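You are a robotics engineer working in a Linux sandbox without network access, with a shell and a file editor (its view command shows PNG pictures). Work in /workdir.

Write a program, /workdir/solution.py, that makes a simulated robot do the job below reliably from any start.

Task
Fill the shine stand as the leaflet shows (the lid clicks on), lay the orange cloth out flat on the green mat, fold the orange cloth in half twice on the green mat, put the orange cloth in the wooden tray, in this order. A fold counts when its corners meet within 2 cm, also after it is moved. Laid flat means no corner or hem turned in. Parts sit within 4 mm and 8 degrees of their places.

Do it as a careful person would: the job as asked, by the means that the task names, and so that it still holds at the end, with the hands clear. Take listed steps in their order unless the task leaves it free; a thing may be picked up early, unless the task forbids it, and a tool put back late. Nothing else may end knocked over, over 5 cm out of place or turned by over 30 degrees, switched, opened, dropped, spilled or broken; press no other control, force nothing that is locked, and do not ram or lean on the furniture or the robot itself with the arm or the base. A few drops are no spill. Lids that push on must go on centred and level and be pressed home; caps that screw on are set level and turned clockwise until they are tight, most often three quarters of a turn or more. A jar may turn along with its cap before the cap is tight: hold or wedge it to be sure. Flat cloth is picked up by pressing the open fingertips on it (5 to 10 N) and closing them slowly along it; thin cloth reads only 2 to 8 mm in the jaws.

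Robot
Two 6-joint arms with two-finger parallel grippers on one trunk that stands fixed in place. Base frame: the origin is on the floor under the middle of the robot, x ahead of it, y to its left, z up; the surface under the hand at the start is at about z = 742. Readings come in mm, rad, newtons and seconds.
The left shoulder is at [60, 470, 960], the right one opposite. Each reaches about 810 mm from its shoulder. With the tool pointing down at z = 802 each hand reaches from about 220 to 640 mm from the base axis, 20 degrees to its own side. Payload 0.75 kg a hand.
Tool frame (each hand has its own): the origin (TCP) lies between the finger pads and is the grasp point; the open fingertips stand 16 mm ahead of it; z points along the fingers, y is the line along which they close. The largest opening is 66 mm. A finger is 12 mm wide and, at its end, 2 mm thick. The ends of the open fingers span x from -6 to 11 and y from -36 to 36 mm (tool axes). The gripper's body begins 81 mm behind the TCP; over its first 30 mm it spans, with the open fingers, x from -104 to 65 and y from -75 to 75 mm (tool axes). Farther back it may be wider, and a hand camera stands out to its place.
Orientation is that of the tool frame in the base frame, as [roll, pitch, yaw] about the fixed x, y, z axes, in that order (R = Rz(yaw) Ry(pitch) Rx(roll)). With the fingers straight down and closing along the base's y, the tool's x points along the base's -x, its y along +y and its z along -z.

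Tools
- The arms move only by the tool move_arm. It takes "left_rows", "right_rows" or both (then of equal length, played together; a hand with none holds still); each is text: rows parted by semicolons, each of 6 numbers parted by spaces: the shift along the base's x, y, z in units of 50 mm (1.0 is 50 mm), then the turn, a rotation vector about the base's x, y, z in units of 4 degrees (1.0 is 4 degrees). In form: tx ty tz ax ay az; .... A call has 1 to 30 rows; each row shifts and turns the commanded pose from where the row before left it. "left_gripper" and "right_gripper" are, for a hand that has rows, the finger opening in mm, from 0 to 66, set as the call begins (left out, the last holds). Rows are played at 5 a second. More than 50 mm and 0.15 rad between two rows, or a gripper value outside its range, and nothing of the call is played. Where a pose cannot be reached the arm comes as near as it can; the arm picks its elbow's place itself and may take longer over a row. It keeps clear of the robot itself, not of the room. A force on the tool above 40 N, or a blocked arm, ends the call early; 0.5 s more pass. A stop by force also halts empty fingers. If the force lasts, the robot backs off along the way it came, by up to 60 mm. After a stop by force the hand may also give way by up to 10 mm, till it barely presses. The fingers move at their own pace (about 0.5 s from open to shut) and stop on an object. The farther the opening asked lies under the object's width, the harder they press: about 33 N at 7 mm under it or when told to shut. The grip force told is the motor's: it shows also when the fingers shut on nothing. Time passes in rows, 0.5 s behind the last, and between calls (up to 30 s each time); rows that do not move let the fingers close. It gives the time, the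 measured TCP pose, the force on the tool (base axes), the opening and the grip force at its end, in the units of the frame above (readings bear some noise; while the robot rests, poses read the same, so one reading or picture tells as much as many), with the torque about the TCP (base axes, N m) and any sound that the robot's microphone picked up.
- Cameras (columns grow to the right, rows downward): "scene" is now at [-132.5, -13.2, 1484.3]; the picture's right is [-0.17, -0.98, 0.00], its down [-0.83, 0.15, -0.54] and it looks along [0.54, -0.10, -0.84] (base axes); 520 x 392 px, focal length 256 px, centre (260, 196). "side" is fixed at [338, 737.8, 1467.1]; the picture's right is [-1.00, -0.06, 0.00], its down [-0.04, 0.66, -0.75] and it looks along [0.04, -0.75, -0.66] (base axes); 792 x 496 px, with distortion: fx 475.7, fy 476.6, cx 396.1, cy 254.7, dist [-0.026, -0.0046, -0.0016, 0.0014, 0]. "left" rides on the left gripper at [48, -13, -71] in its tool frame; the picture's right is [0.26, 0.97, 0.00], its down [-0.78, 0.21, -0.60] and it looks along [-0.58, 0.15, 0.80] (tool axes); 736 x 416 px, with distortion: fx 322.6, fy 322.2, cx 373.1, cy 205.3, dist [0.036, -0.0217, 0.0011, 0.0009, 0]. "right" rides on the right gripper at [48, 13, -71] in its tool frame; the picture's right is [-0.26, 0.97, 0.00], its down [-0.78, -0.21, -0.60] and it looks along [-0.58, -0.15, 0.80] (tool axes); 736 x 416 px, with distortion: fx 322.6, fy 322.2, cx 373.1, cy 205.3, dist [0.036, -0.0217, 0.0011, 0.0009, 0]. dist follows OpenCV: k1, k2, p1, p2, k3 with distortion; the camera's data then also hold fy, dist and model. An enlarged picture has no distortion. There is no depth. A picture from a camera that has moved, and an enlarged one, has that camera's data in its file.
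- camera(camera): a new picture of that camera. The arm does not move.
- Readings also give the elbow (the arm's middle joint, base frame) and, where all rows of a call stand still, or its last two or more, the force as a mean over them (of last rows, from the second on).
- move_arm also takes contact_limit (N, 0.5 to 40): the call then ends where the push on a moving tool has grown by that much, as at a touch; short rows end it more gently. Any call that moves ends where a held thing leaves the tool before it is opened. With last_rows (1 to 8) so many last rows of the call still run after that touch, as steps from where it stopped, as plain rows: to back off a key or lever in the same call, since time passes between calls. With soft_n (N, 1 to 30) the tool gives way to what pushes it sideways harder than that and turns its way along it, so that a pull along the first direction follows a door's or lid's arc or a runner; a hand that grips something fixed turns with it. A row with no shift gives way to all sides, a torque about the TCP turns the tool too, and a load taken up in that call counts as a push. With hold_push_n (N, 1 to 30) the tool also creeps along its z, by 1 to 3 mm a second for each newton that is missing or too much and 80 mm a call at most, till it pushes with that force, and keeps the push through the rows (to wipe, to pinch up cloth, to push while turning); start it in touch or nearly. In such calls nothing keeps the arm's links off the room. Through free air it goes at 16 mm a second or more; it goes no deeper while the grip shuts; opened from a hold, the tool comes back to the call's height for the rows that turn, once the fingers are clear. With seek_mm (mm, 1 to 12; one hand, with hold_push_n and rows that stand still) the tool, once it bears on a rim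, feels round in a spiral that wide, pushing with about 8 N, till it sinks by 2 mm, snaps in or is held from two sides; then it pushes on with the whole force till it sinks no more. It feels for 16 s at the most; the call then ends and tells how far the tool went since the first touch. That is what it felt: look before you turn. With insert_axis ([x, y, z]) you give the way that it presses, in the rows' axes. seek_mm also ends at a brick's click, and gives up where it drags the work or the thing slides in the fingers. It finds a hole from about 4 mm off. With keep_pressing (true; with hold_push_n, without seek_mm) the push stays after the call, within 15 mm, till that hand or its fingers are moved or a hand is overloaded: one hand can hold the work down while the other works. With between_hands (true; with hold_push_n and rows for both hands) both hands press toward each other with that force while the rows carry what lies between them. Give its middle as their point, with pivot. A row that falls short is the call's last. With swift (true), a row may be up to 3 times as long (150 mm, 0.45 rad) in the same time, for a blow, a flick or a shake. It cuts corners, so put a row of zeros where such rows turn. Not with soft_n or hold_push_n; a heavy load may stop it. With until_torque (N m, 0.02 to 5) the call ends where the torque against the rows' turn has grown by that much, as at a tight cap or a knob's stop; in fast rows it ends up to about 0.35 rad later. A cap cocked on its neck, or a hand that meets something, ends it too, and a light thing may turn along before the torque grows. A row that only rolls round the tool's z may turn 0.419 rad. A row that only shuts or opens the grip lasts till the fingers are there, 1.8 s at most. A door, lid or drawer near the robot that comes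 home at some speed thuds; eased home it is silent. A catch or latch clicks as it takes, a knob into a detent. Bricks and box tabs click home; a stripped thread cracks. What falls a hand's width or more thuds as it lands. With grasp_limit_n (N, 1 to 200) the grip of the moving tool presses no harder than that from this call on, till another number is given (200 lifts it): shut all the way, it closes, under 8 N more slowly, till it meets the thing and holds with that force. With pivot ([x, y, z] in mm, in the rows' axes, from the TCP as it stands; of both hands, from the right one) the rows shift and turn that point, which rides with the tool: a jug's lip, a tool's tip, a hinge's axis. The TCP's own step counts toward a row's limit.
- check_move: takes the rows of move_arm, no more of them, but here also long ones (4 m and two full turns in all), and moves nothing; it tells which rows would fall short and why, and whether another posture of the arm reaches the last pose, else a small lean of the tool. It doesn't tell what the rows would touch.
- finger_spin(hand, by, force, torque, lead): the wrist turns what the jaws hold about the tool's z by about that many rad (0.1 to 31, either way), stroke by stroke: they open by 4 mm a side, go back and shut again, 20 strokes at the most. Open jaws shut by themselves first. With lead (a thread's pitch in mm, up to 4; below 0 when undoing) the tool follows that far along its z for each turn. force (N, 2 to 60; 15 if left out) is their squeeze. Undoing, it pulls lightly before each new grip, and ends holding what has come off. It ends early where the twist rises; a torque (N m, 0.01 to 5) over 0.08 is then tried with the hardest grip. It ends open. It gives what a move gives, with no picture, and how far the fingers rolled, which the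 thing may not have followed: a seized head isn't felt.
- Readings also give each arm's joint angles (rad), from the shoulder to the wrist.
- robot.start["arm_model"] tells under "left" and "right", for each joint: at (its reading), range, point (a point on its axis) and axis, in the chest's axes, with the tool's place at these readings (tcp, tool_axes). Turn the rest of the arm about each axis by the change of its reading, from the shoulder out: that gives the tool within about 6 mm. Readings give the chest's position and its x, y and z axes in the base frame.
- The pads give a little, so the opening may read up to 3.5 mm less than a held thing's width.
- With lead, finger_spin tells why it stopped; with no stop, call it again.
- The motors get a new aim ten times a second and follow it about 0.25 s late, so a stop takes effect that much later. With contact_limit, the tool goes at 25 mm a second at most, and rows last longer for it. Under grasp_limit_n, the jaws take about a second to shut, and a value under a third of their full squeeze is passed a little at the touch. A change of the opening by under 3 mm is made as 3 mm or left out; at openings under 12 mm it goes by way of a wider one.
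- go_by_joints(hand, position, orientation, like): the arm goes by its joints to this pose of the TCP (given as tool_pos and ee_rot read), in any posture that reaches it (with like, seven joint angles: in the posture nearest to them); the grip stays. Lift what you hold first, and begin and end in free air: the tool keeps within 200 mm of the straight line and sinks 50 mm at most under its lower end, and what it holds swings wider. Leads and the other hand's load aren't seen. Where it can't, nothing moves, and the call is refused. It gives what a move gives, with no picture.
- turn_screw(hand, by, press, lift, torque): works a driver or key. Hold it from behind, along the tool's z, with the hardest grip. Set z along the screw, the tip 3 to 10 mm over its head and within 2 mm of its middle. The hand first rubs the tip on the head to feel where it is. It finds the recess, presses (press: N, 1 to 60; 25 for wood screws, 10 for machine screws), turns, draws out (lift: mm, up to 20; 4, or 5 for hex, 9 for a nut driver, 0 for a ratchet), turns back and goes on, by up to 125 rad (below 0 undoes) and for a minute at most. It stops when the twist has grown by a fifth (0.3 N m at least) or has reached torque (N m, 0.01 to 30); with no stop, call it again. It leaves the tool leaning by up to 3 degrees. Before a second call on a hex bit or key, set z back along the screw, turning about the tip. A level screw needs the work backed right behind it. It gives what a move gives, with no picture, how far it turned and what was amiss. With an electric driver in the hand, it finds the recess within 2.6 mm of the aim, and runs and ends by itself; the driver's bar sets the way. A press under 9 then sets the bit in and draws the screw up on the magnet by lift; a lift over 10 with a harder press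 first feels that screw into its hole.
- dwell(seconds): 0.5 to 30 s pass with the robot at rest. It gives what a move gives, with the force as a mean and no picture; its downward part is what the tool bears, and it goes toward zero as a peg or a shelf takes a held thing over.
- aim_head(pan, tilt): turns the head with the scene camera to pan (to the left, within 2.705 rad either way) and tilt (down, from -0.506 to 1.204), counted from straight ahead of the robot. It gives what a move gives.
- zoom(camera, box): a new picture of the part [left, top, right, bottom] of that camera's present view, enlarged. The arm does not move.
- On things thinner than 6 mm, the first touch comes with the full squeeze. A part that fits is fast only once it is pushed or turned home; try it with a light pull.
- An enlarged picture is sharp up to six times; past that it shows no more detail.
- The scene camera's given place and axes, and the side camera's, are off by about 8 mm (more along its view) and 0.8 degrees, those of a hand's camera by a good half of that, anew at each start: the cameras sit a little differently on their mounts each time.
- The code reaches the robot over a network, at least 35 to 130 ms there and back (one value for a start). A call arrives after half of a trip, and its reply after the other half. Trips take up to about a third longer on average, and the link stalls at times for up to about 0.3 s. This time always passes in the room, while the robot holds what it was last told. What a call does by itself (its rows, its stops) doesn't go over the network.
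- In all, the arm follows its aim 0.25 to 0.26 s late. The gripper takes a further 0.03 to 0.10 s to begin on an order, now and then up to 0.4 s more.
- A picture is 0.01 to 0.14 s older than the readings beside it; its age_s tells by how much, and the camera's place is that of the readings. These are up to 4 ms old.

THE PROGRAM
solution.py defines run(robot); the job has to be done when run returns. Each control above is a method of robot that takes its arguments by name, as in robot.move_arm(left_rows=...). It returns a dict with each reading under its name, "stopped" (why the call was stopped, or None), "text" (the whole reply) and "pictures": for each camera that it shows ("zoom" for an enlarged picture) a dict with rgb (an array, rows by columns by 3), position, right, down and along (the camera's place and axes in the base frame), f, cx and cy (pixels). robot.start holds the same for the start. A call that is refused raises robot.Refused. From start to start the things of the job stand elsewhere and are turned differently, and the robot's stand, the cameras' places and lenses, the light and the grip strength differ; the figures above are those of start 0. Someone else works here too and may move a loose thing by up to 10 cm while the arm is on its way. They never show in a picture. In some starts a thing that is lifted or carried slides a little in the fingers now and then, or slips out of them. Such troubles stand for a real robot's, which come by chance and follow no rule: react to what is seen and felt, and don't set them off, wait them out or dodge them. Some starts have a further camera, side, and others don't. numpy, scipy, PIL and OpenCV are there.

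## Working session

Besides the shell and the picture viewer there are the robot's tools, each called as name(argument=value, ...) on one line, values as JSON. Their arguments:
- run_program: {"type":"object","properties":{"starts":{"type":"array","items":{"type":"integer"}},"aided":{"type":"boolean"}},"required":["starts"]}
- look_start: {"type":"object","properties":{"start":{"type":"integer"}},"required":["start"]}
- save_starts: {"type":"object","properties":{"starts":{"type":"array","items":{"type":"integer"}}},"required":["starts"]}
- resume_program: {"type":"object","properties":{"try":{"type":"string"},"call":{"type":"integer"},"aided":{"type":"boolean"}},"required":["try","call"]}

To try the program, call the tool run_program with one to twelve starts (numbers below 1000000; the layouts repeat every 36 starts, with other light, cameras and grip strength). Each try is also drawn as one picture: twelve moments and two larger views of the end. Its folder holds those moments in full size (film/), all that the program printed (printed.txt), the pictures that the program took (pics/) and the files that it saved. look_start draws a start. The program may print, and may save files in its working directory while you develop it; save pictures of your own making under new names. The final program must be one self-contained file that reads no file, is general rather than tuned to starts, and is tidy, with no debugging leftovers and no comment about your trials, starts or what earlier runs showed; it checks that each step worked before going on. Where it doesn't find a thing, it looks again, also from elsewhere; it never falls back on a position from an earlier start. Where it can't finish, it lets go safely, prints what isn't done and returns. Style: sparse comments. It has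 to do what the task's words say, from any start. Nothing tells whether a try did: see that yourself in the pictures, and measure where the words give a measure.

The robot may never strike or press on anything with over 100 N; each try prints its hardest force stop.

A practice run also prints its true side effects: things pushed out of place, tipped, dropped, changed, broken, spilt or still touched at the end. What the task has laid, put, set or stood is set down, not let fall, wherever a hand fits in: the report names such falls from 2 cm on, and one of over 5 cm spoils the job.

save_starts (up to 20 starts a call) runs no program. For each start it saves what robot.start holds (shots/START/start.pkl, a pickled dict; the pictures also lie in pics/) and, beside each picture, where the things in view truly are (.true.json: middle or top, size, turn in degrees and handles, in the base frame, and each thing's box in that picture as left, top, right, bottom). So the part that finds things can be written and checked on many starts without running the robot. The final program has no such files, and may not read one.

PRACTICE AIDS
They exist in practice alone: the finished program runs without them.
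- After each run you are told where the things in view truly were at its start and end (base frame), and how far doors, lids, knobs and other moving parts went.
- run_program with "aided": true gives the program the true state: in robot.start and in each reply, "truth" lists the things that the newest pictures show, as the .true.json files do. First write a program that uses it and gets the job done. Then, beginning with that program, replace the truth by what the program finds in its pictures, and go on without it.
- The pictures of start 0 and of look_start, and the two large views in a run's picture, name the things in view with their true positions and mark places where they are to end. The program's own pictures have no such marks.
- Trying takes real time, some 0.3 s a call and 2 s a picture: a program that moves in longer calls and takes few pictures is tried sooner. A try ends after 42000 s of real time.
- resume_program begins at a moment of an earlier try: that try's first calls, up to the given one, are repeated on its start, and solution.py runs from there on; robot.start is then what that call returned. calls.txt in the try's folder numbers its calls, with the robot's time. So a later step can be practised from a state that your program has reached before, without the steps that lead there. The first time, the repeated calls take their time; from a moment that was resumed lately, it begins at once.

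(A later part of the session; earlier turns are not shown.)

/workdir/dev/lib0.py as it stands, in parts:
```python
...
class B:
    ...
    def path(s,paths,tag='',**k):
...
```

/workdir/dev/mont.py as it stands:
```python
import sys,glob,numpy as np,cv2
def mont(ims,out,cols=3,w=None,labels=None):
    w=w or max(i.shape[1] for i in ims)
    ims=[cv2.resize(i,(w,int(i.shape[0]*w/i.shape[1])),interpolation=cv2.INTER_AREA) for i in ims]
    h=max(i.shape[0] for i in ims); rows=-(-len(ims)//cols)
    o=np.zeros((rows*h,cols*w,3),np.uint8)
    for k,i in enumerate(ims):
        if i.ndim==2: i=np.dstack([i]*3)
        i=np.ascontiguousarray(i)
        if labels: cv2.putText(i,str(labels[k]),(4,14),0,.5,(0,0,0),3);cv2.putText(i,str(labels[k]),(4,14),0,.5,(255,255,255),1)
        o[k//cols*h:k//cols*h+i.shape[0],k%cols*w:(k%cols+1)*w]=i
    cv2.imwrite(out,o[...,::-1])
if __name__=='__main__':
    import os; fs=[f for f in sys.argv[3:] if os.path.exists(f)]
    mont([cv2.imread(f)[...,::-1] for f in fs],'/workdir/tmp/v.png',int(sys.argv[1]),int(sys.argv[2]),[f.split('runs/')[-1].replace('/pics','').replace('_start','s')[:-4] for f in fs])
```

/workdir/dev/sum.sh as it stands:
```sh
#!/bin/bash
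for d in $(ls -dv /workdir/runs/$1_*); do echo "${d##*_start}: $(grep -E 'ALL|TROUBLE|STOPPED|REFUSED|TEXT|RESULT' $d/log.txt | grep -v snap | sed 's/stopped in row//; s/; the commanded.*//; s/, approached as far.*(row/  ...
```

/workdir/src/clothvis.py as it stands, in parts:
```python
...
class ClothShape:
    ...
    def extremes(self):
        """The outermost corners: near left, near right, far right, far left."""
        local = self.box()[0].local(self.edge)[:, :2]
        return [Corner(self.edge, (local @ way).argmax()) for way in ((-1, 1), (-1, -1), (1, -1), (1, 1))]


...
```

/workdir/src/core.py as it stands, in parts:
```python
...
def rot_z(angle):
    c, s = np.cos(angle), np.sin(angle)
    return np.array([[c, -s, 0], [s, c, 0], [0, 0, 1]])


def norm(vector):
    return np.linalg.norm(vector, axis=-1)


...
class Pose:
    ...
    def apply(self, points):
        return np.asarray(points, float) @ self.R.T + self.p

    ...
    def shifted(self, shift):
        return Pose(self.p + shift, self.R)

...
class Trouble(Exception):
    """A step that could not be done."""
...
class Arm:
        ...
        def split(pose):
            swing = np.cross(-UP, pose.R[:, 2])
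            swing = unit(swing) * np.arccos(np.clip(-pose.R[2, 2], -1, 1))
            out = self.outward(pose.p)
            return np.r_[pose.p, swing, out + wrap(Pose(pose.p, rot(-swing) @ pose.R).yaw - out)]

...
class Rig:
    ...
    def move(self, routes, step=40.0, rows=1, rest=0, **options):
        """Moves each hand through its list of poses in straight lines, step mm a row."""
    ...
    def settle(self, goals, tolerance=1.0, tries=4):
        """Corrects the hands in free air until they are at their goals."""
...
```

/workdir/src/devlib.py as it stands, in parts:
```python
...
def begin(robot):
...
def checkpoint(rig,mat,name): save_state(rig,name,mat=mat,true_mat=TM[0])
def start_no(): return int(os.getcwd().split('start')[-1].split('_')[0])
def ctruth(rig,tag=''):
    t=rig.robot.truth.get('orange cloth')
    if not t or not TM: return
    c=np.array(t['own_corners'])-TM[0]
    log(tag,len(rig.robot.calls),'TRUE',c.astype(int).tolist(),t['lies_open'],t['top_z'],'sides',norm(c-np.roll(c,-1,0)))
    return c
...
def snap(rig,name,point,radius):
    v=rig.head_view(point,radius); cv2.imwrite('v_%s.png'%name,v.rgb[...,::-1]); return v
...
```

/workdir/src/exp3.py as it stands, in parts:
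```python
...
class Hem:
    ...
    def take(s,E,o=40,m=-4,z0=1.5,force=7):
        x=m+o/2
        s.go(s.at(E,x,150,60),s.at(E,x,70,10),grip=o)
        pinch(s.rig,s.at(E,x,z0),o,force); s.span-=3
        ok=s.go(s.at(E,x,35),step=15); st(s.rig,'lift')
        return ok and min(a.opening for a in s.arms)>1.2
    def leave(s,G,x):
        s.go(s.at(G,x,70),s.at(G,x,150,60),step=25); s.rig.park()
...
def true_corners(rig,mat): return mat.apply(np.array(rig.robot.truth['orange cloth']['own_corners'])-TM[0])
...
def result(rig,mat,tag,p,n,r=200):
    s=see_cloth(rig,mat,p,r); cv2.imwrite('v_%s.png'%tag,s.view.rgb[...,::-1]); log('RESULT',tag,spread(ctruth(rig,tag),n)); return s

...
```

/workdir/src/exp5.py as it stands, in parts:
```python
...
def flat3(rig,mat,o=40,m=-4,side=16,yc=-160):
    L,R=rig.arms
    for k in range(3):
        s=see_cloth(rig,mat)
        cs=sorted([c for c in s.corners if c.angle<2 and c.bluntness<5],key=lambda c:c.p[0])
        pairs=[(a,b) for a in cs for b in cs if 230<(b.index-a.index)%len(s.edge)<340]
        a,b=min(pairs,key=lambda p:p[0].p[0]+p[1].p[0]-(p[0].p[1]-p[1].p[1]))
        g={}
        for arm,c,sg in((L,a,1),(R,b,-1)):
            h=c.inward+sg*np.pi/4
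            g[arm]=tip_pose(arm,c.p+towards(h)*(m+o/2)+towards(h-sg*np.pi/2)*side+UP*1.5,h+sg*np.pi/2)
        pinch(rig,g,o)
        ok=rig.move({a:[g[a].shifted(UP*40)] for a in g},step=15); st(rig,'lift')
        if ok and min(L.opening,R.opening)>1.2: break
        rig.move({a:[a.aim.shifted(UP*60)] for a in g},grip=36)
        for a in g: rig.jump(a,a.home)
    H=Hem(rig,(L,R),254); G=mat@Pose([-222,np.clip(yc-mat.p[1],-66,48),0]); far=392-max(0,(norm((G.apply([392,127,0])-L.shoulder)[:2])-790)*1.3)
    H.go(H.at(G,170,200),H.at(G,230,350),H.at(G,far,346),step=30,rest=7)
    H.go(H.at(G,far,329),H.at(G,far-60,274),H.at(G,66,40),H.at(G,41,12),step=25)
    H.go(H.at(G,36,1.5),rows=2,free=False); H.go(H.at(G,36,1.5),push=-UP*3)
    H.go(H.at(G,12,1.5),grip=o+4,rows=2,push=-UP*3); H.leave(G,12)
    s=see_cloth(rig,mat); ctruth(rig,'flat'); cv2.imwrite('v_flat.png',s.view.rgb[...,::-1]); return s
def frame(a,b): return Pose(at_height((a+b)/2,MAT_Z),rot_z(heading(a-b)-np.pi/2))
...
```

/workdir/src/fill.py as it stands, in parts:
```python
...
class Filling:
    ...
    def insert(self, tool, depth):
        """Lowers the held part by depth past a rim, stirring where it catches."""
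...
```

View /workdir/tmp/v.png

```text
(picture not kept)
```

```bash
cd /workdir; grep -hE "^(flat|fold1|fold2|span|closed|xy)" runs/026*/log.txt | cut -c1-140; python3 - <<'EOF'
import glob
for d in sorted(glob.glob('/workdir/runs/026_*')): print(d, sorted(p.split('/')[-1] for p in glob.glob(d+'/pics/*.png')))
EOF
```

```text
closed 1.1s 11 l 3.1 1.0 0.3 F0 2 12 o2.5 r 0.1 0.4 0.2 F-2 -2 10 o2.5
flat 20 TRUE [[159, 118, 2], [156, -175, 1], [-193, -188, 1], [-190, 103, 1]] 0.99 755.0 sides [293.  349.2 291.  349.3]
span 264.25249379481147
closed 5.8s 27 l -1.9 -1.0 0.3 F-2 2 11 o2.9 r -0.4 0.4 0.2 F0 -1 12 o2.9
fold1hang 31 TRUE [[83, 133, 32], [82, -160, 18], [81, -181, 20], [79, 117, 30]] 0.1 937.0 sides [293.3  21.1 298.2  16.6]
fold1 37 TRUE [[51, 143, 6], [82, -152, 5], [73, -173, 6], [50, 127, 3]] 0.5 768.0 sides [296.6  22.9 300.9  16.3]
xy 317 3d 317
span 146.1794536789828
closed 2.9s 57 l -0.1 0.0 0.0 F-2 4 1 o0.0 r 0.0 0.0 0.0 F-2 -2 0 o0.0
fold2hang 61 TRUE [[51, 143, 6], [82, -152, 5], [73, -173, 6], [50, 127, 3]] 0.5 768.0 sides [296.6  22.9 300.9  16.3]
fold2 71 TRUE [[51, 143, 6], [80, -152, 5], [71, -173, 6], [50, 127, 3]] 0.5 768.0 sides [296.4  22.9 300.7  16.3]
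xy 317 3d 317
closed 1.2s 12 l 2.9 2.5 -0.2 F-1 4 9 o2.5 r -1.7 2.1 0.3 F2 1 12 o2.5
flat 21 TRUE [[158, 116, 1], [157, -176, 1], [-192, -190, 1], [-192, 101, 1]] 0.99 754.0 sides [292.  349.3 291.  350.3]
span 263.8104080500732
closed 5.8s 28 l -3.1 -1.2 -0.7 F-3 3 12 o2.9 r -0.2 1.1 -0.3 F-1 0 12 o3.0
fold1hang 32 TRUE [[8, 132, 40], [5, -162, 23], [8, -188, 20], [-8, 111, 27]] 0.11 938.0 sides [294.5  26.3 299.5  29.4]
fold1 38 TRUE [[-24, 135, 4], [3, -158, 7], [-3, -183, 8], [-13, 114, 11]] 0.53 760.0 sides [294.3  25.7 297.2  24.7]
xy 319 3d 319
span 146.93055638818828
closed 2.8s 58 l -0.0 -0.1 0.4 F-2 9 1 o0.0 r 0.0 0.0 0.0 F-3 -3 2 o0.0
fold2hang 62 TRUE [[-23, 135, 4], [3, -158, 7], [-3, -183, 8], [-12, 113, 11]] 0.53 760.0 sides [294.2  25.7 296.2  25.6]
fold2 74 TRUE [[-23, 135, 4], [3, -158, 7], [-3, -183, 8], [-12, 113, 11]] 0.53 760.0 sides [294.2  25.7 296.2  25.6]
xy 319 3d 319
closed 1.3s 11 l 1.4 0.8 -1.1 F-2 5 10 o2.4 r -0.0 1.4 -0.4 F0 0 10 o2.4
flat 20 TRUE [[157, 122, 2], [157, -169, 1], [-193, -185, 1], [-191, 107, 1]] 0.98 754.0 sides [291.  350.4 292.  348.3]
span 264.328614777051
closed 6.0s 27 l -1.0 -1.5 -0.3 F3 -3 9 o5.1 r -2.1 1.3 -1.4 F-1 0 11 o3.0
fold1hang 33 TRUE [[-15, 202, 61], [139, -31, 1], [-172, -40, 1], [21, 168, 19]] 0.51 934.0 sides [285.7 311.1 284.3  64.9]
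fold1 39 TRUE [[-44, 218, 1], [121, -6, 1], [-173, -42, 1], [-1, 188, 14]] 0.52 774.0 sides [278.2 296.2 287.5  54. ]
xy 296 3d 296
span 210.44112218657523
closed 1.6s 46 l -1.9 -0.4 -2.0 F1 0 10 o0.0 r 2.4 -7.0 -1.8 F0 0 11 o1.8
fold2hang 50 TRUE [[8, 195, 24], [84, 42, 135], [-153, -51, 1], [8, 186, 8]] 0.4 905.0 sides [203.7 287.7 286.6  18.4]
fold2 62 TRUE [[42, 134, 2], [59, -138, 14], [-153, -51, 1], [6, 189, 8]] 0.4 785.0 sides [272.8 229.5 288.   66. ]
xy 331 3d 331
closed 1.3s 13 l 3.7 2.2 -1.3 F-1 3 12 o2.4 r 3.0 0.2 -0.5 F2 2 11 o2.4
flat 22 TRUE [[157, 139, 2], [155, -154, 1], [-194, -162, 1], [-182, 125, 1]] 0.98 758.0 sides [293.  349.1 287.3 339.3]
span 264.9845590399076
closed 6.0s 29 l 0.4 -1.7 -0.6 F2 -1 11 o2.4 r 0.9 0.7 -0.5 F2 1 11 o2.7
fold1hang 33 TRUE [[22, 153, 28], [16, -138, 14], [11, -170, 16], [10, 117, 6]] 0.12 932.0 sides [291.4  32.4 287.2  43.9]
fold1 39 TRUE [[0, 149, 1], [6, -137, 8], [5, -168, 9], [-34, 119, 1]] 0.49 763.0 sides [286.1  31.  289.7  45.3]
xy 317 3d 317
span 133.01374786883594
closed 3.6s 59 l 0.0 0.0 -0.1 F1 3 0 o0.0 r 0.0 0.0 0.0 F2 2 2 o8.2
fold2hang 63 TRUE [[26, -3, 5], [-18, 66, 45], [20, -145, 9], [-23, 107, 1]] 0.34 899.0 sides [ 91.1 217.4 255.8 120.5]
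fold2 73 TRUE [[24, -19, 13], [1, 6, 28], [18, -148, 10], [-23, 106, 1]] 0.36 785.0 sides [ 37.1 156.  257.4 134.1]
xy 257 3d 257
/workdir/runs/026_start1 ['000_left.png', '000_right.png', '000_scene.png', '000_side.png', '006_zoom.png', '007_side.png', '008_zoom.png', '025_zoom.png', '032_zoom.png', '035_zoom.png', '039_zoom.png', '047_zoom.png', '067_zoom.png', '071_zoom.png', '075_zoom.png', '088_zoom.png']
/workdir/runs/026_start2 ['000_left.png', '000_right.png', '000_scene.png', '000_side.png', '006_zoom.png', '007_side.png', '008_zoom.png', '026_zoom.png', '033_zoom.png', '036_zoom.png', '039_zoom.png', '047_zoom.png', '067_zoom.png', '071_zoom.png', '075_zoom.png', '090_zoom.png']
/workdir/runs/026_start3 ['000_left.png', '000_right.png', '000_scene.png', '000_side.png', '006_zoom.png', '007_side.png', '008_zoom.png', '025_zoom.png', '032_zoom.png', '035_zoom.png', '041_zoom.png', '049_zoom.png', '057_zoom.png', '059_zoom.png', '063_zoom.png', '078_zoom.png']
/workdir/runs/026_start4 ['000_left.png', '000_right.png', '000_scene.png', '000_side.png', '006_zoom.png', '007_side.png', '008_zoom.png', '028_zoom.png', '035_zoom.png', '038_zoom.png', '041_zoom.png', '049_zoom.png', '069_zoom.png', '074_zoom.png', '078_zoom.png', '091_zoom.png']
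```

```bash
cd /workdir; python3 dev/mont.py 3 520 runs/026_start1/pics/0{35,39,47}_zoom.png runs/026_start2/pics/0{36,39,47}_zoom.png runs/031_start{2,3,16}/v_flat.png
```

```text
(no output)
```

View /workdir/tmp/v.png

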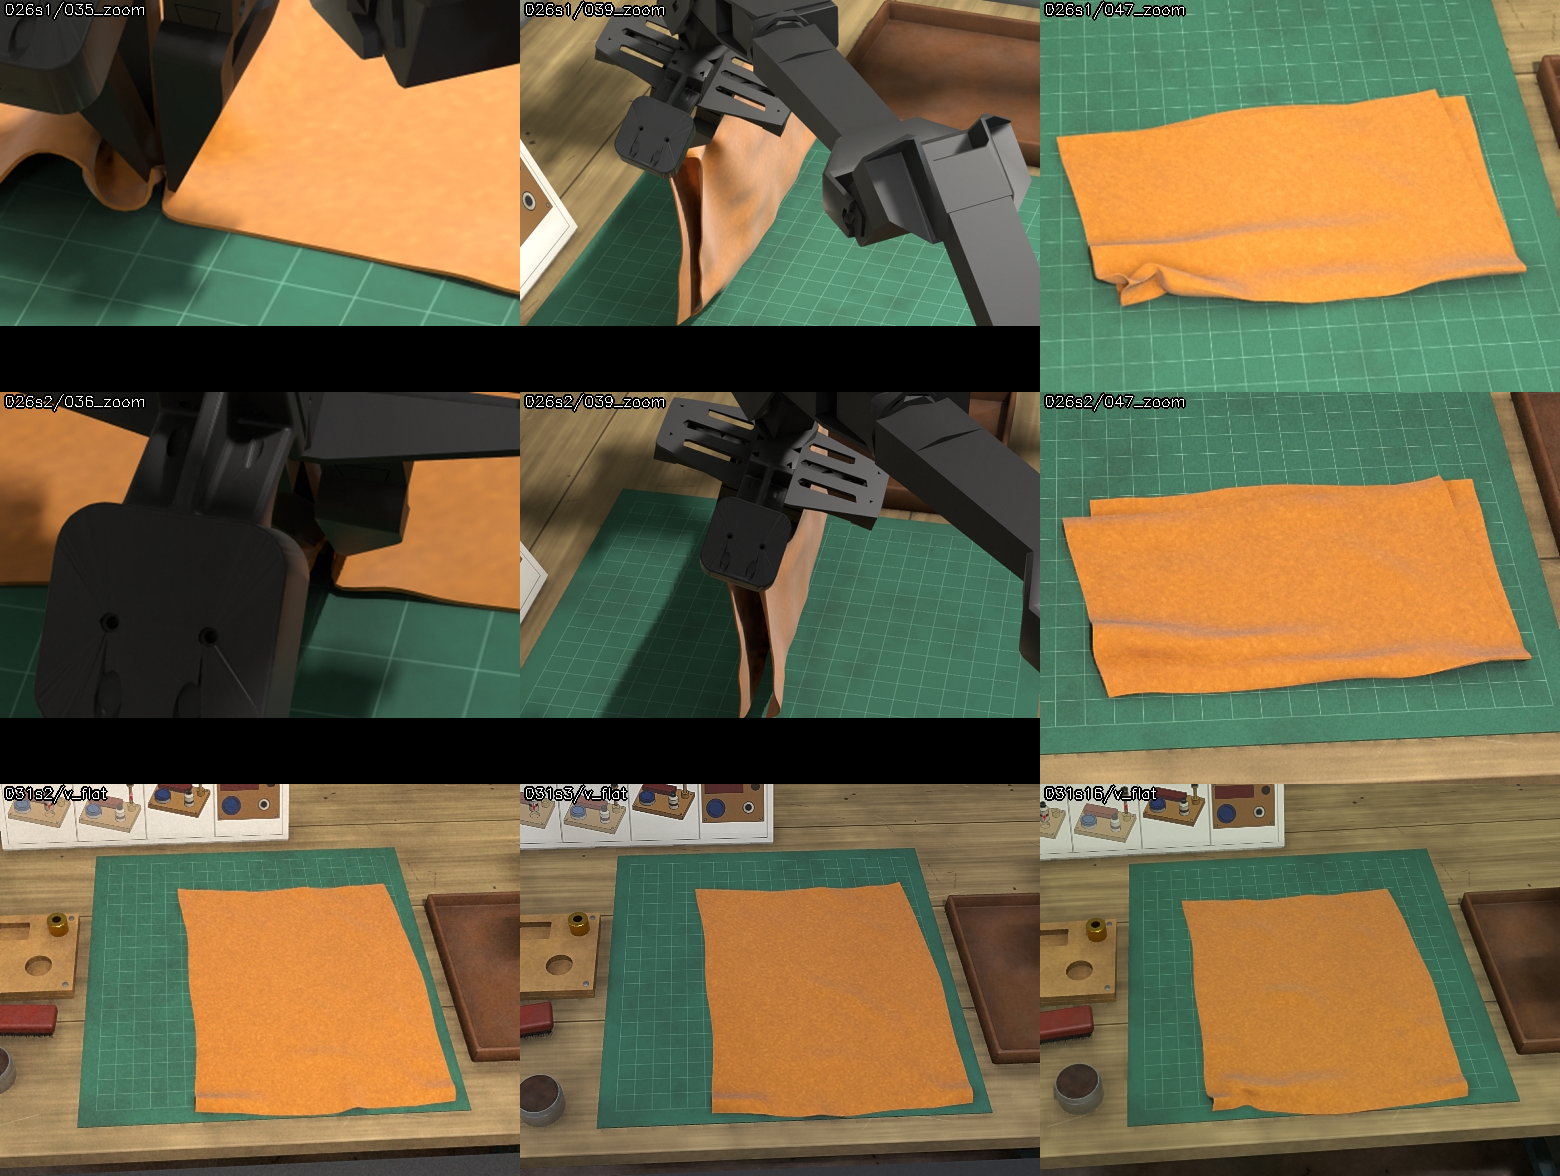

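```bash
cd /workdir; cat > src/exp6.py <<'EOF'
from exp5 import *
def comb(H,G,sg,hang,run,drop,step,half):
    "lays the free end at G's origin, moving along sg * x"
    A=lambda x,z:H.at(G,sg*x,z)
    H.go(A(drop-run,hang+40),step=30,rest=5)
    H.go(A(drop-run,hang+24),A(drop+8,hang-drop),A(half+8,hang-half+12),step=step,rest=1)
def spread_hem(H,G,z,force=3,o=44,d=36):
    H.go(H.at(G,d,z),step=8,rows=2,free=False); H.go(H.at(G,d,z),push=-UP*force)
    H.go(H.at(G,d-o/2-2,z),grip=o,rows=2,push=-UP*force)
def d1b(rig,mat,s,tries,force=3,m=-4,dy=-6):
    L,R=rig.arms; nl,nr,fr,fl=[c.p for c in s.extremes()]; E=frame(nl,nr); H=Hem(rig,(L,R),norm(nl-nr)-32)
    if not H.take(E,m=m): raise Trouble('pinch')
    G=Pose([340,-165,MAT_Z])
    H.go(H.at(E,110,170),H.at(E,130,300),H.at(E,120,352),step=30)
    for k,t in enumerate(tries):
        if k: H.go(H.at(G,60,290),H.at(G,20,354),step=30)
        comb(H,G,1,314,*t,175); snap(rig,'lay%d'%k,G.apply([40,0,0]),200); ctruth(rig,'lay %s'%(t,))
    c=true_corners(rig,mat); G=frame(c[0],c[1])@Pose([0,dy,0],rot_z(-rad(2))); d=36; r=135
    H.go(H.at(G,d+.62*r,.8*r),H.at(G,d+.32*r,.56*r),H.at(G,d+.1*r,.3*r),H.at(G,d+1,18),step=18)
    spread_hem(H,G,3,force); H.leave(G,12)
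    return result(rig,mat,'fold1',G.apply([85,0,0]),1)
EOF
sed -i 's/G=mat@Pose(\[-222,/G=mat@Pose([max(-222,237-mat.p[0]),/' src/exp5.py
cat > solution.py <<'EOF'
import sys; sys.path.insert(0,'/workdir/src')
from exp6 import *
def run(robot):
    rig,mat=begin(robot); n=start_no()
    T=[(100,15,15),(100,15,45),(140,40,20),(140,40,48)]; k={2:0,3:1,4:2,16:3}[n]
    try:
        s=flat3(rig,mat); checkpoint(rig,mat,'flat')
        s=d1b(rig,mat,s,T[k:]+T[:k],force=(3,6,3,6)[k],m=(-4,-4,3,3)[k]); checkpoint(rig,mat,'fold1')
    except Trouble as e: log('TROUBLE',e)
EOF
```

```text
(no output)
```

run_program(starts=[2,3,4,16], aided=true)

```text
start 2: the program ran to its end; ended at 94 s after 49 calls; force stops 0; side effects: none; picture: runs/032_start2/film.png
truly, at the start (base frame, mm): small wax tin middle [346.0, 220.0, 754.0], turned -91.0 degrees; white lotion bottle middle [277.0, 337.0, 775.0], turned 16.0 degrees; red shine brush middle [412.0, 205.0, 755.0], turned -93.0 degrees; dauber middle [405.0, 330.0, 797.0], turned -90.0 degrees; blue tin lid middle [487.0, 374.0, 745.0], turned 3.0 degrees; orange cloth middle [465.0, -57.0, 753.0], its own corners [[538.0, 55.0, 744.0], [622.0, -76.0, 743.0], [438.0, -206.0, 743.0], [276.0, 5.0, 743.0]], 52% lying open; green mat top [495.0, -100.0, 742.0], turned -90.0 degrees; wooden tray top [465.0, -450.0, 745.0], turned -90.0 degrees; steel shank middle [355.0, 450.0, 762.0], turned 0.0 degrees; cork filler middle [460.0, 450.0, 762.0], turned 0.0 degrees
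truly, at the end (base frame, mm): small wax tin middle [346.0, 220.0, 754.0], turned -91.0 degrees; white lotion bottle middle [277.0, 337.0, 775.0], turned 16.0 degrees; red shine brush middle [412.0, 205.0, 755.0], turned -93.0 degrees; dauber middle [405.0, 330.0, 797.0], turned -90.0 degrees; blue tin lid middle [487.0, 374.0, 745.0], turned 3.0 degrees; orange cloth middle [380.0, -155.0, 744.0], its own corners [[278.0, -7.0, 743.0], [301.0, -299.0, 743.0], [309.0, -301.0, 745.0], [319.0, -10.0, 745.0]], 51% lying open; green mat top [495.0, -100.0, 742.0], turned -90.0 degrees; wooden tray top [465.0, -450.0, 745.0], turned -90.0 degrees; steel shank middle [355.0, 450.0, 762.0], turned 0.0 degrees; pale heel lift middle [355.0, 541.0, 763.0], turned -90.0 degrees; dark heel lift middle [355.0, 636.0, 763.0], turned -90.0 degrees; cork filler middle [460.0, 450.0, 762.0], turned 0.0 degrees; dark heel lift middle [460.0, 541.0, 763.0], turned -90.0 degrees; wooden tray middle [465.0, -450.0, 753.0], turned -90.0 degrees; pale heel lift middle [460.0, 636.0, 763.0], turned -90.0 degrees; steel toe plate middle [566.0, 538.0, 761.0], turned -90.0 degrees

start 3: the program ran to its end; ended at 96 s after 49 calls; force stops 0; side effects: none; picture: runs/032_start3/film.png
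truly, at the start (base frame, mm): small wax tin middle [305.0, 183.0, 754.0], turned 148.0 degrees; white lotion bottle middle [502.0, 366.0, 775.0], turned 154.0 degrees; red shine brush middle [406.0, 233.0, 755.0], turned -81.0 degrees; dauber middle [405.0, 330.0, 797.0], turned -90.0 degrees; blue tin lid middle [332.0, 305.0, 745.0], turned -2.0 degrees; orange cloth middle [461.0, -102.0, 753.0], its own corners [[550.0, -2.0, 744.0], [613.0, -147.0, 743.0], [410.0, -242.0, 743.0], [287.0, -8.0, 743.0]], 52% lying open; green mat top [495.0, -100.0, 742.0], turned -90.0 degrees; wooden tray top [465.0, -450.0, 745.0], turned -90.0 degrees; steel shank middle [355.0, 450.0, 762.0], turned 0.0 degrees; cork filler middle [460.0, 450.0, 762.0], turned 0.0 degrees; pale heel lift middle [355.0, 541.0, 763.0], turned -90.0 degrees; dark heel lift middle [460.0, 541.0, 763.0], turned -90.0 degrees
truly, at the end (base frame, mm): small wax tin middle [305.0, 183.0, 754.0], turned 148.0 degrees; white lotion bottle middle [502.0, 366.0, 775.0], turned 154.0 degrees; red shine brush middle [406.0, 233.0, 755.0], turned -81.0 degrees; dauber middle [405.0, 330.0, 797.0], turned -90.0 degrees; blue tin lid middle [332.0, 305.0, 745.0], turned -2.0 degrees; orange cloth middle [381.0, -145.0, 744.0], its own corners [[294.0, 13.0, 743.0], [288.0, -284.0, 743.0], [316.0, -285.0, 745.0], [330.0, 6.0, 745.0]], 51% lying open; green mat top [495.0, -100.0, 742.0], turned -90.0 degrees; wooden tray top [465.0, -450.0, 745.0], turned -90.0 degrees; steel shank middle [355.0, 450.0, 762.0], turned 0.0 degrees; pale heel lift middle [355.0, 541.0, 763.0], turned -90.0 degrees; dark heel lift middle [355.0, 636.0, 763.0], turned -90.0 degrees; cork filler middle [460.0, 450.0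, 762.0], turned 0.0 degrees; dark heel lift middle [460.0, 541.0, 763.0], turned -90.0 degrees; wooden tray middle [465.0, -450.0, 753.0], turned -90.0 degrees; pale heel lift middle [460.0, 636.0, 763.0], turned -90.0 degrees; steel toe plate middle [566.0, 538.0, 761.0], turned -90.0 degrees

start 4: the program ran to its end; ended at 106 s after 54 calls; force stops 0; side effects: none; picture: runs/032_start4/film.png
truly, at the start (base frame, mm): small wax tin middle [480.0, 358.0, 754.0], turned 55.0 degrees; white lotion bottle middle [297.0, 305.0, 775.0], turned -129.0 degrees; red shine brush middle [370.0, 193.0, 755.0], turned 87.0 degrees; dauber middle [405.0, 330.0, 797.0], turned -90.0 degrees; blue tin lid middle [298.0, 380.0, 745.0], turned 7.0 degrees; orange cloth middle [519.0, -73.0, 753.0], its own corners [[587.0, 42.0, 745.0], [676.0, -89.0, 743.0], [500.0, -219.0, 743.0], [331.0, -14.0, 743.0]], 52% lying open; green mat top [495.0, -100.0, 742.0], turned -90.0 degrees; wooden tray top [465.0, -450.0, 745.0], turned -90.0 degrees; cork filler middle [460.0, 450.0, 762.0], turned 0.0 degrees; steel shank middle [355.0, 450.0, 762.0], turned 0.0 degrees; dark heel lift middle [460.0, 541.0, 763.0], turned -90.0 degrees; pale heel lift middle [355.0, 541.0, 763.0], turned -90.0 degrees; steel toe plate middle [566.0, 538.0, 761.0], turned -90.0 degrees
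truly, at the end (base frame, mm): small wax tin middle [480.0, 358.0, 754.0], turned 55.0 degrees; white lotion bottle middle [297.0, 305.0, 775.0], turned -129.0 degrees; red shine brush middle [370.0, 193.0, 755.0], turned 87.0 degrees; dauber middle [405.0, 330.0, 797.0], turned -90.0 degrees; blue tin lid middle [298.0, 380.0, 745.0], turned 7.0 degrees; orange cloth middle [397.0, -148.0, 745.0], its own corners [[297.0, 3.0, 743.0], [314.0, -290.0, 743.0], [319.0, -294.0, 744.0], [332.0, -14.0, 744.0]], 49% lying open; green mat top [495.0, -100.0, 742.0], turned -90.0 degrees; wooden tray top [465.0, -450.0, 745.0], turned -90.0 degrees; steel shank middle [355.0, 450.0, 762.0], turned 0.0 degrees; pale heel lift middle [355.0, 541.0, 763.0], turned -90.0 degrees; cork filler middle [460.0, 450.0, 762.0], turned 0.0 degrees; dark heel lift middle [355.0, 636.0, 763.0], turned -90.0 degrees; dark heel lift middle [460.0, 541.0, 763.0], turned -90.0 degrees; wooden tray middle [465.0, -450.0, 753.0], turned -90.0 degrees; pale heel lift middle [460.0, 636.0, 763.0], turned -90.0 degrees; steel toe plate middle [566.0, 538.0, 761.0], turned -90.0 degrees

start 16: the program ran to its end; ended at 101 s after 50 calls; force stops 0; side effects: none; picture: runs/032_start16/film.png
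truly, at the start (base frame, mm): small wax tin middle [370.0, 123.0, 754.0], turned -35.0 degrees; white lotion bottle middle [333.0, 210.0, 775.0], turned 98.0 degrees; red shine brush middle [458.0, 164.0, 755.0], turned -83.0 degrees; dauber middle [455.0, 280.0, 797.0], turned -90.0 degrees; blue tin lid middle [340.0, 331.0, 745.0], turned -174.0 degrees; orange cloth middle [585.0, -178.0, 753.0], its own corners [[694.0, -101.0, 744.0], [722.0, -257.0, 743.0], [508.0, -303.0, 743.0], [433.0, -51.0, 743.0]], 52% lying open; green mat top [545.0, -150.0, 742.0], turned -90.0 degrees; wooden tray top [515.0, -500.0, 745.0], turned -90.0 degrees; steel shank middle [405.0, 400.0, 762.0], turned 0.0 degrees; cork filler middle [510.0, 400.0, 762.0], turned 0.0 degrees
truly, at the end (base frame, mm): small wax tin middle [370.0, 123.0, 754.0], turned -35.0 degrees; white lotion bottle middle [333.0, 210.0, 775.0], turned 98.0 degrees; red shine brush middle [458.0, 164.0, 755.0], turned -83.0 degrees; dauber middle [455.0, 280.0, 797.0], turned -90.0 degrees; blue tin lid middle [340.0, 331.0, 745.0], turned -174.0 degrees; orange cloth middle [382.0, -148.0, 745.0], its own corners [[296.0, 7.0, 741.0], [295.0, -289.0, 741.0], [294.0, -287.0, 742.0], [307.0, -6.0, 745.0]], 50% lying open; green mat top [545.0, -150.0, 742.0], turned -90.0 degrees; wooden tray top [515.0, -500.0, 745.0], turned -90.0 degrees; pale heel lift middle [405.0, 491.0, 763.0], turned -90.0 degrees; steel shank middle [405.0, 400.0, 762.0], turned 0.0 degrees; dark heel lift middle [405.0, 586.0, 763.0], turned -90.0 degrees; dark heel lift middle [510.0, 491.0, 763.0], turned -90.0 degrees; cork filler middle [510.0, 400.0, 762.0], turned 0.0 degrees; pale heel lift middle [510.0, 586.0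, 763.0], turned -90.0 degrees; wooden tray middle [515.0, -500.0, 753.0], turned -90.0 degrees; steel toe plate middle [616.0, 488.0, 761.0], turned -90.0 degrees
```

```bash
cd /workdir; dev/sum.sh 032 110; grep -hE "^closed" runs/032*/log.txt | cut -c1-110; python3 dev/mont.py 5 320 $(for n in 2 3 4 16; do echo runs/032_start$n/v_lay?.png runs/032_start$n/v_fold1.png; done)
```

```text
2: RESULT fold1 xy 41 3d 41 [[41, -3, 2], [8, -2, 2]]| 
3: RESULT fold1 xy 37 3d 37 [[36, -7, 2], [28, -1, 2]]| 
4: RESULT fold1 xy 39 3d 39 [[35, -17, 1], [5, -4, 1]]| 
16: RESULT fold1 xy 17 3d 17 [[11, -13, 4], [-1, 2, 1]]| 
closed 1.2s 11 l 1.4 0.9 -0.6 F7 -6 9 o2.3 r -1.5 1.3 -0.3 F-2 0 10 o2.3
closed 5.8s 26 l -0.7 0.7 0.3 F2 -2 13 o6.5 r -0.1 -0.0 0.5 F1 -1 15 o3.4
closed 1.1s 11 l 2.5 1.6 -0.2 F1 0 11 o2.5 r -1.5 1.8 0.2 F2 1 11 o2.5
closed 1.2s 25 l 0.6 1.5 -0.2 F-1 3 11 o2.4 r -0.2 1.3 0.8 F-1 -1 16 o2.5
closed 1.3s 11 l 1.1 0.3 -0.9 F1 1 9 o2.4 r -0.3 1.0 -0.4 F-1 0 11 o2.4
closed 1.2s 25 l -0.1 0.0 -1.0 F1 0 11 o2.4 r -0.4 0.5 0.2 F-1 -1 13 o2.4
closed 1.3s 13 l 2.3 2.5 -1.5 F-2 4 11 o2.4 r 1.5 0.1 -0.4 F0 1 11 o2.4
closed 5.9s 30 l -1.6 2.4 -1.3 F1 -1 12 o3.2 r 0.1 0.8 -0.3 F0 0 11 o2.6
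```

View /workdir/tmp/v.png

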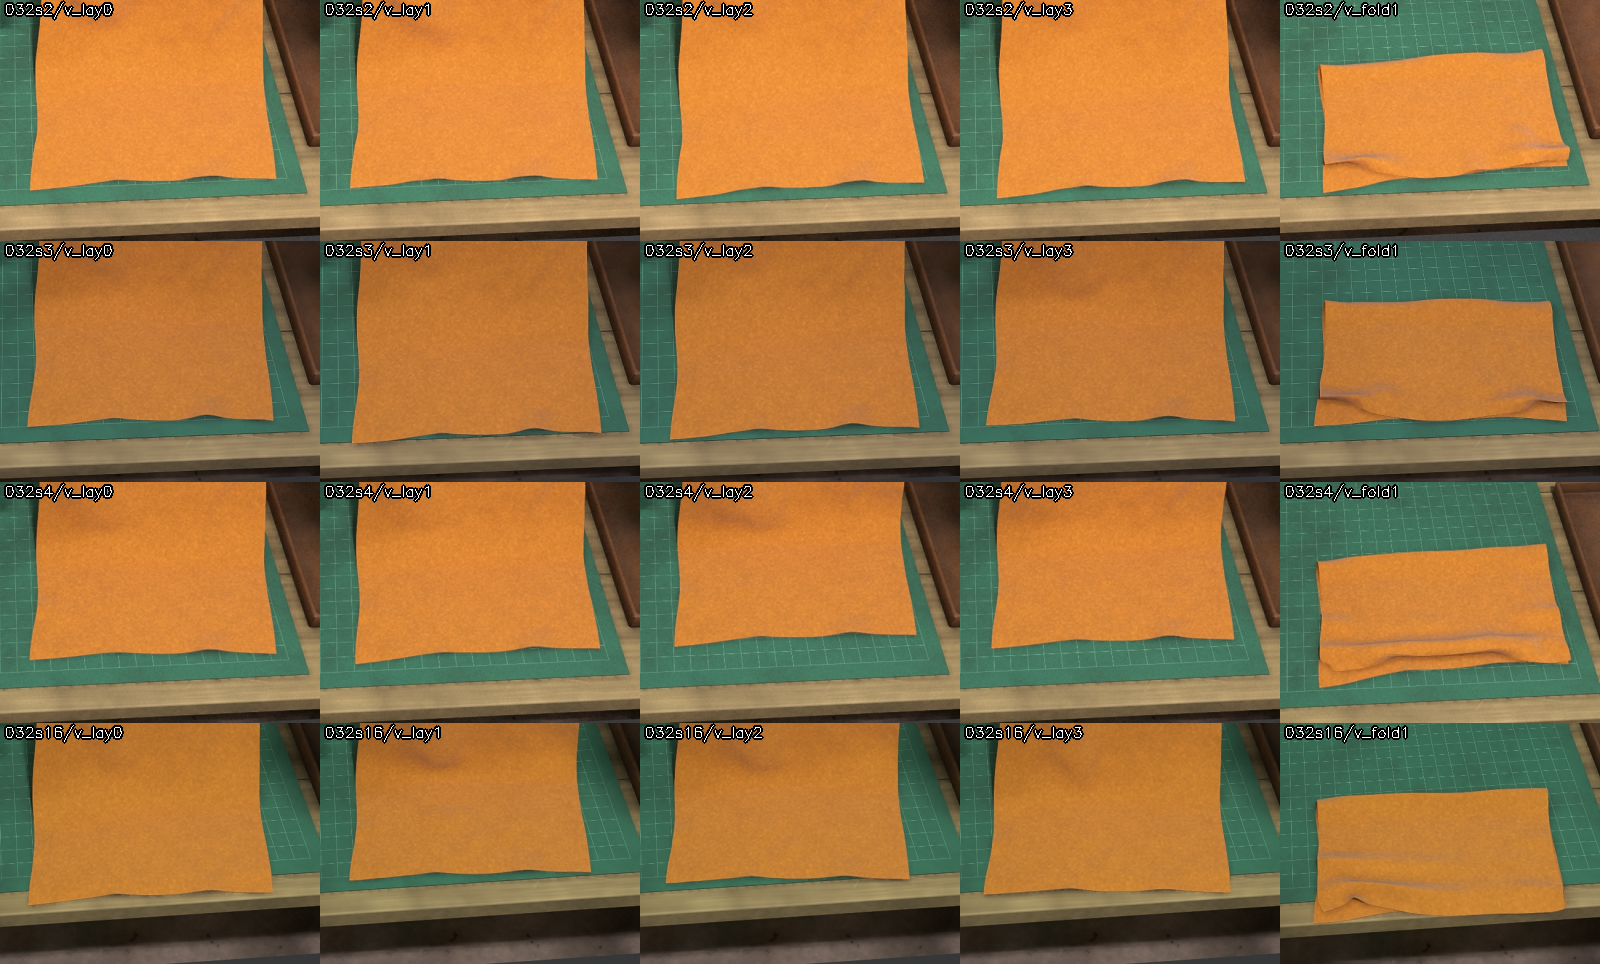

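```bash
cd /workdir
cat >> src/exp6.py <<'EOF'
def pinch2(rig,g,force=7,steps=(0,),limit=200):
    rig.move({a:[g[a].shifted(UP*16)] for a in g})
    rig.settle({a:g[a].shifted(UP*14) for a in g},2.0,2)
    rig.move({a:[g[a]] for a in g},step=5,free=False)
    rig.move({a:[g[a]] for a in g},rows=2,push=-UP*force); t=rig.reply['t']
    for w in steps: rig.move({a:[g[a]] for a in g},push=-UP*force,grip=w,rows=1 if w else 2,grasp_limit_n=limit)
    st(rig,'closed %.1fs'%(rig.reply['t']-t),*g)
def take2(H,E,o=40,m=-4,z0=1.5,roll=0.,**k):
    x=m+o/2
    H.go(H.at(E,x,150,60),H.at(E,x,70,10),grip=o)
    pinch2(H.rig,H.at(E,x,z0,roll=roll),**k); H.span-=3
    ok=H.go(H.at(E,x,35),step=15); st(H.rig,'lift')
    return ok and min(a.opening for a in H.arms)>1.2
def let_go(H,G,how,z=3):
    kind,ro=how; ro=rad(ro); d=34; c,s=np.cos(ro),np.sin(ro)
    P=lambda o,x=d,z=z:H.at(G,x-o/2*c,z+1+o/2*s,roll=ro)
    if kind=='steps':
        H.go(P(0,z=18),P(0),step=8,free=False)
        for o in (14,24,34,46): H.go(P(o),grip=o,free=False)
    elif kind=='air':
        H.go(P(0,d-6,z+22*s),step=8); H.go(P(0,d-6,z+22*s),grip=44)
    elif kind=='back':
        H.go(P(0,12,18),P(0,12,z-1),step=8,free=False); H.go(P(0,12,z-1),push=-UP*3)
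        for o in (14,26): H.go(P(0,12+o/2,z-1),grip=o,push=-UP*3)
    H.go({a:a.aim.shifted(-a.aim.R[:,2]*35) for a in H.arms},step=12)
def d1c(rig,mat,s,how,m=-4,dy=-6,**k):
    L,R=rig.arms; nl,nr,fr,fl=[c.p for c in s.extremes()]; E=frame(nl,nr); H=Hem(rig,(L,R),norm(nl-nr)-32)
    if not take2(H,E,m=m,**k): raise Trouble('pinch')
    G=Pose([385,-170,MAT_Z])
    H.go(H.at(E,110,170),H.at(E,130,300),H.at(E,120,352),step=30)
    comb(H,G,1,314,110,25,25,175); snap(rig,'lay',G.apply([0,0,0]),200); ctruth(rig,'lay')
    c=true_corners(rig,mat); G=frame(c[0],c[1])@Pose([0,dy,0],rot_z(-rad(2))); d=36; r=135; ro=rad(how[1])
    H.go(H.at(G,d+.62*r,.8*r),H.at(G,d+.32*r,.56*r,roll=ro/2),H.at(G,d+.1*r,.3*r,roll=ro),step=18)
    let_go(H,G,how); H.leave(G,40)
    s=result(rig,mat,'fold1',G.apply([85,0,0]),1)
    for n,y in(('l',135),('r',-135)): snap(rig,'c'+n,G.apply([20,y,0]),55)
    return s
EOF
cat > solution.py <<'EOF'
import sys; sys.path.insert(0,'/workdir/src')
from exp6 import *
def run(robot):
    rig,mat=begin(robot); n=start_no()
    how,steps={2:(('steps',35),(0,)),3:(('air',35),(0,)),4:(('back',0),(26,14,0)),10:(('steps',20),(26,14,0)),11:(('steps',46),(0,)),17:(('air',20),(20,0))}[n]
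    try:
        s=flat3(rig,mat); checkpoint(rig,mat,'flat')
        s=d1c(rig,mat,s,how,steps=steps); checkpoint(rig,mat,'fold1')
    except Trouble as e: log('TROUBLE',e)
EOF
```

```text
(no output)
```

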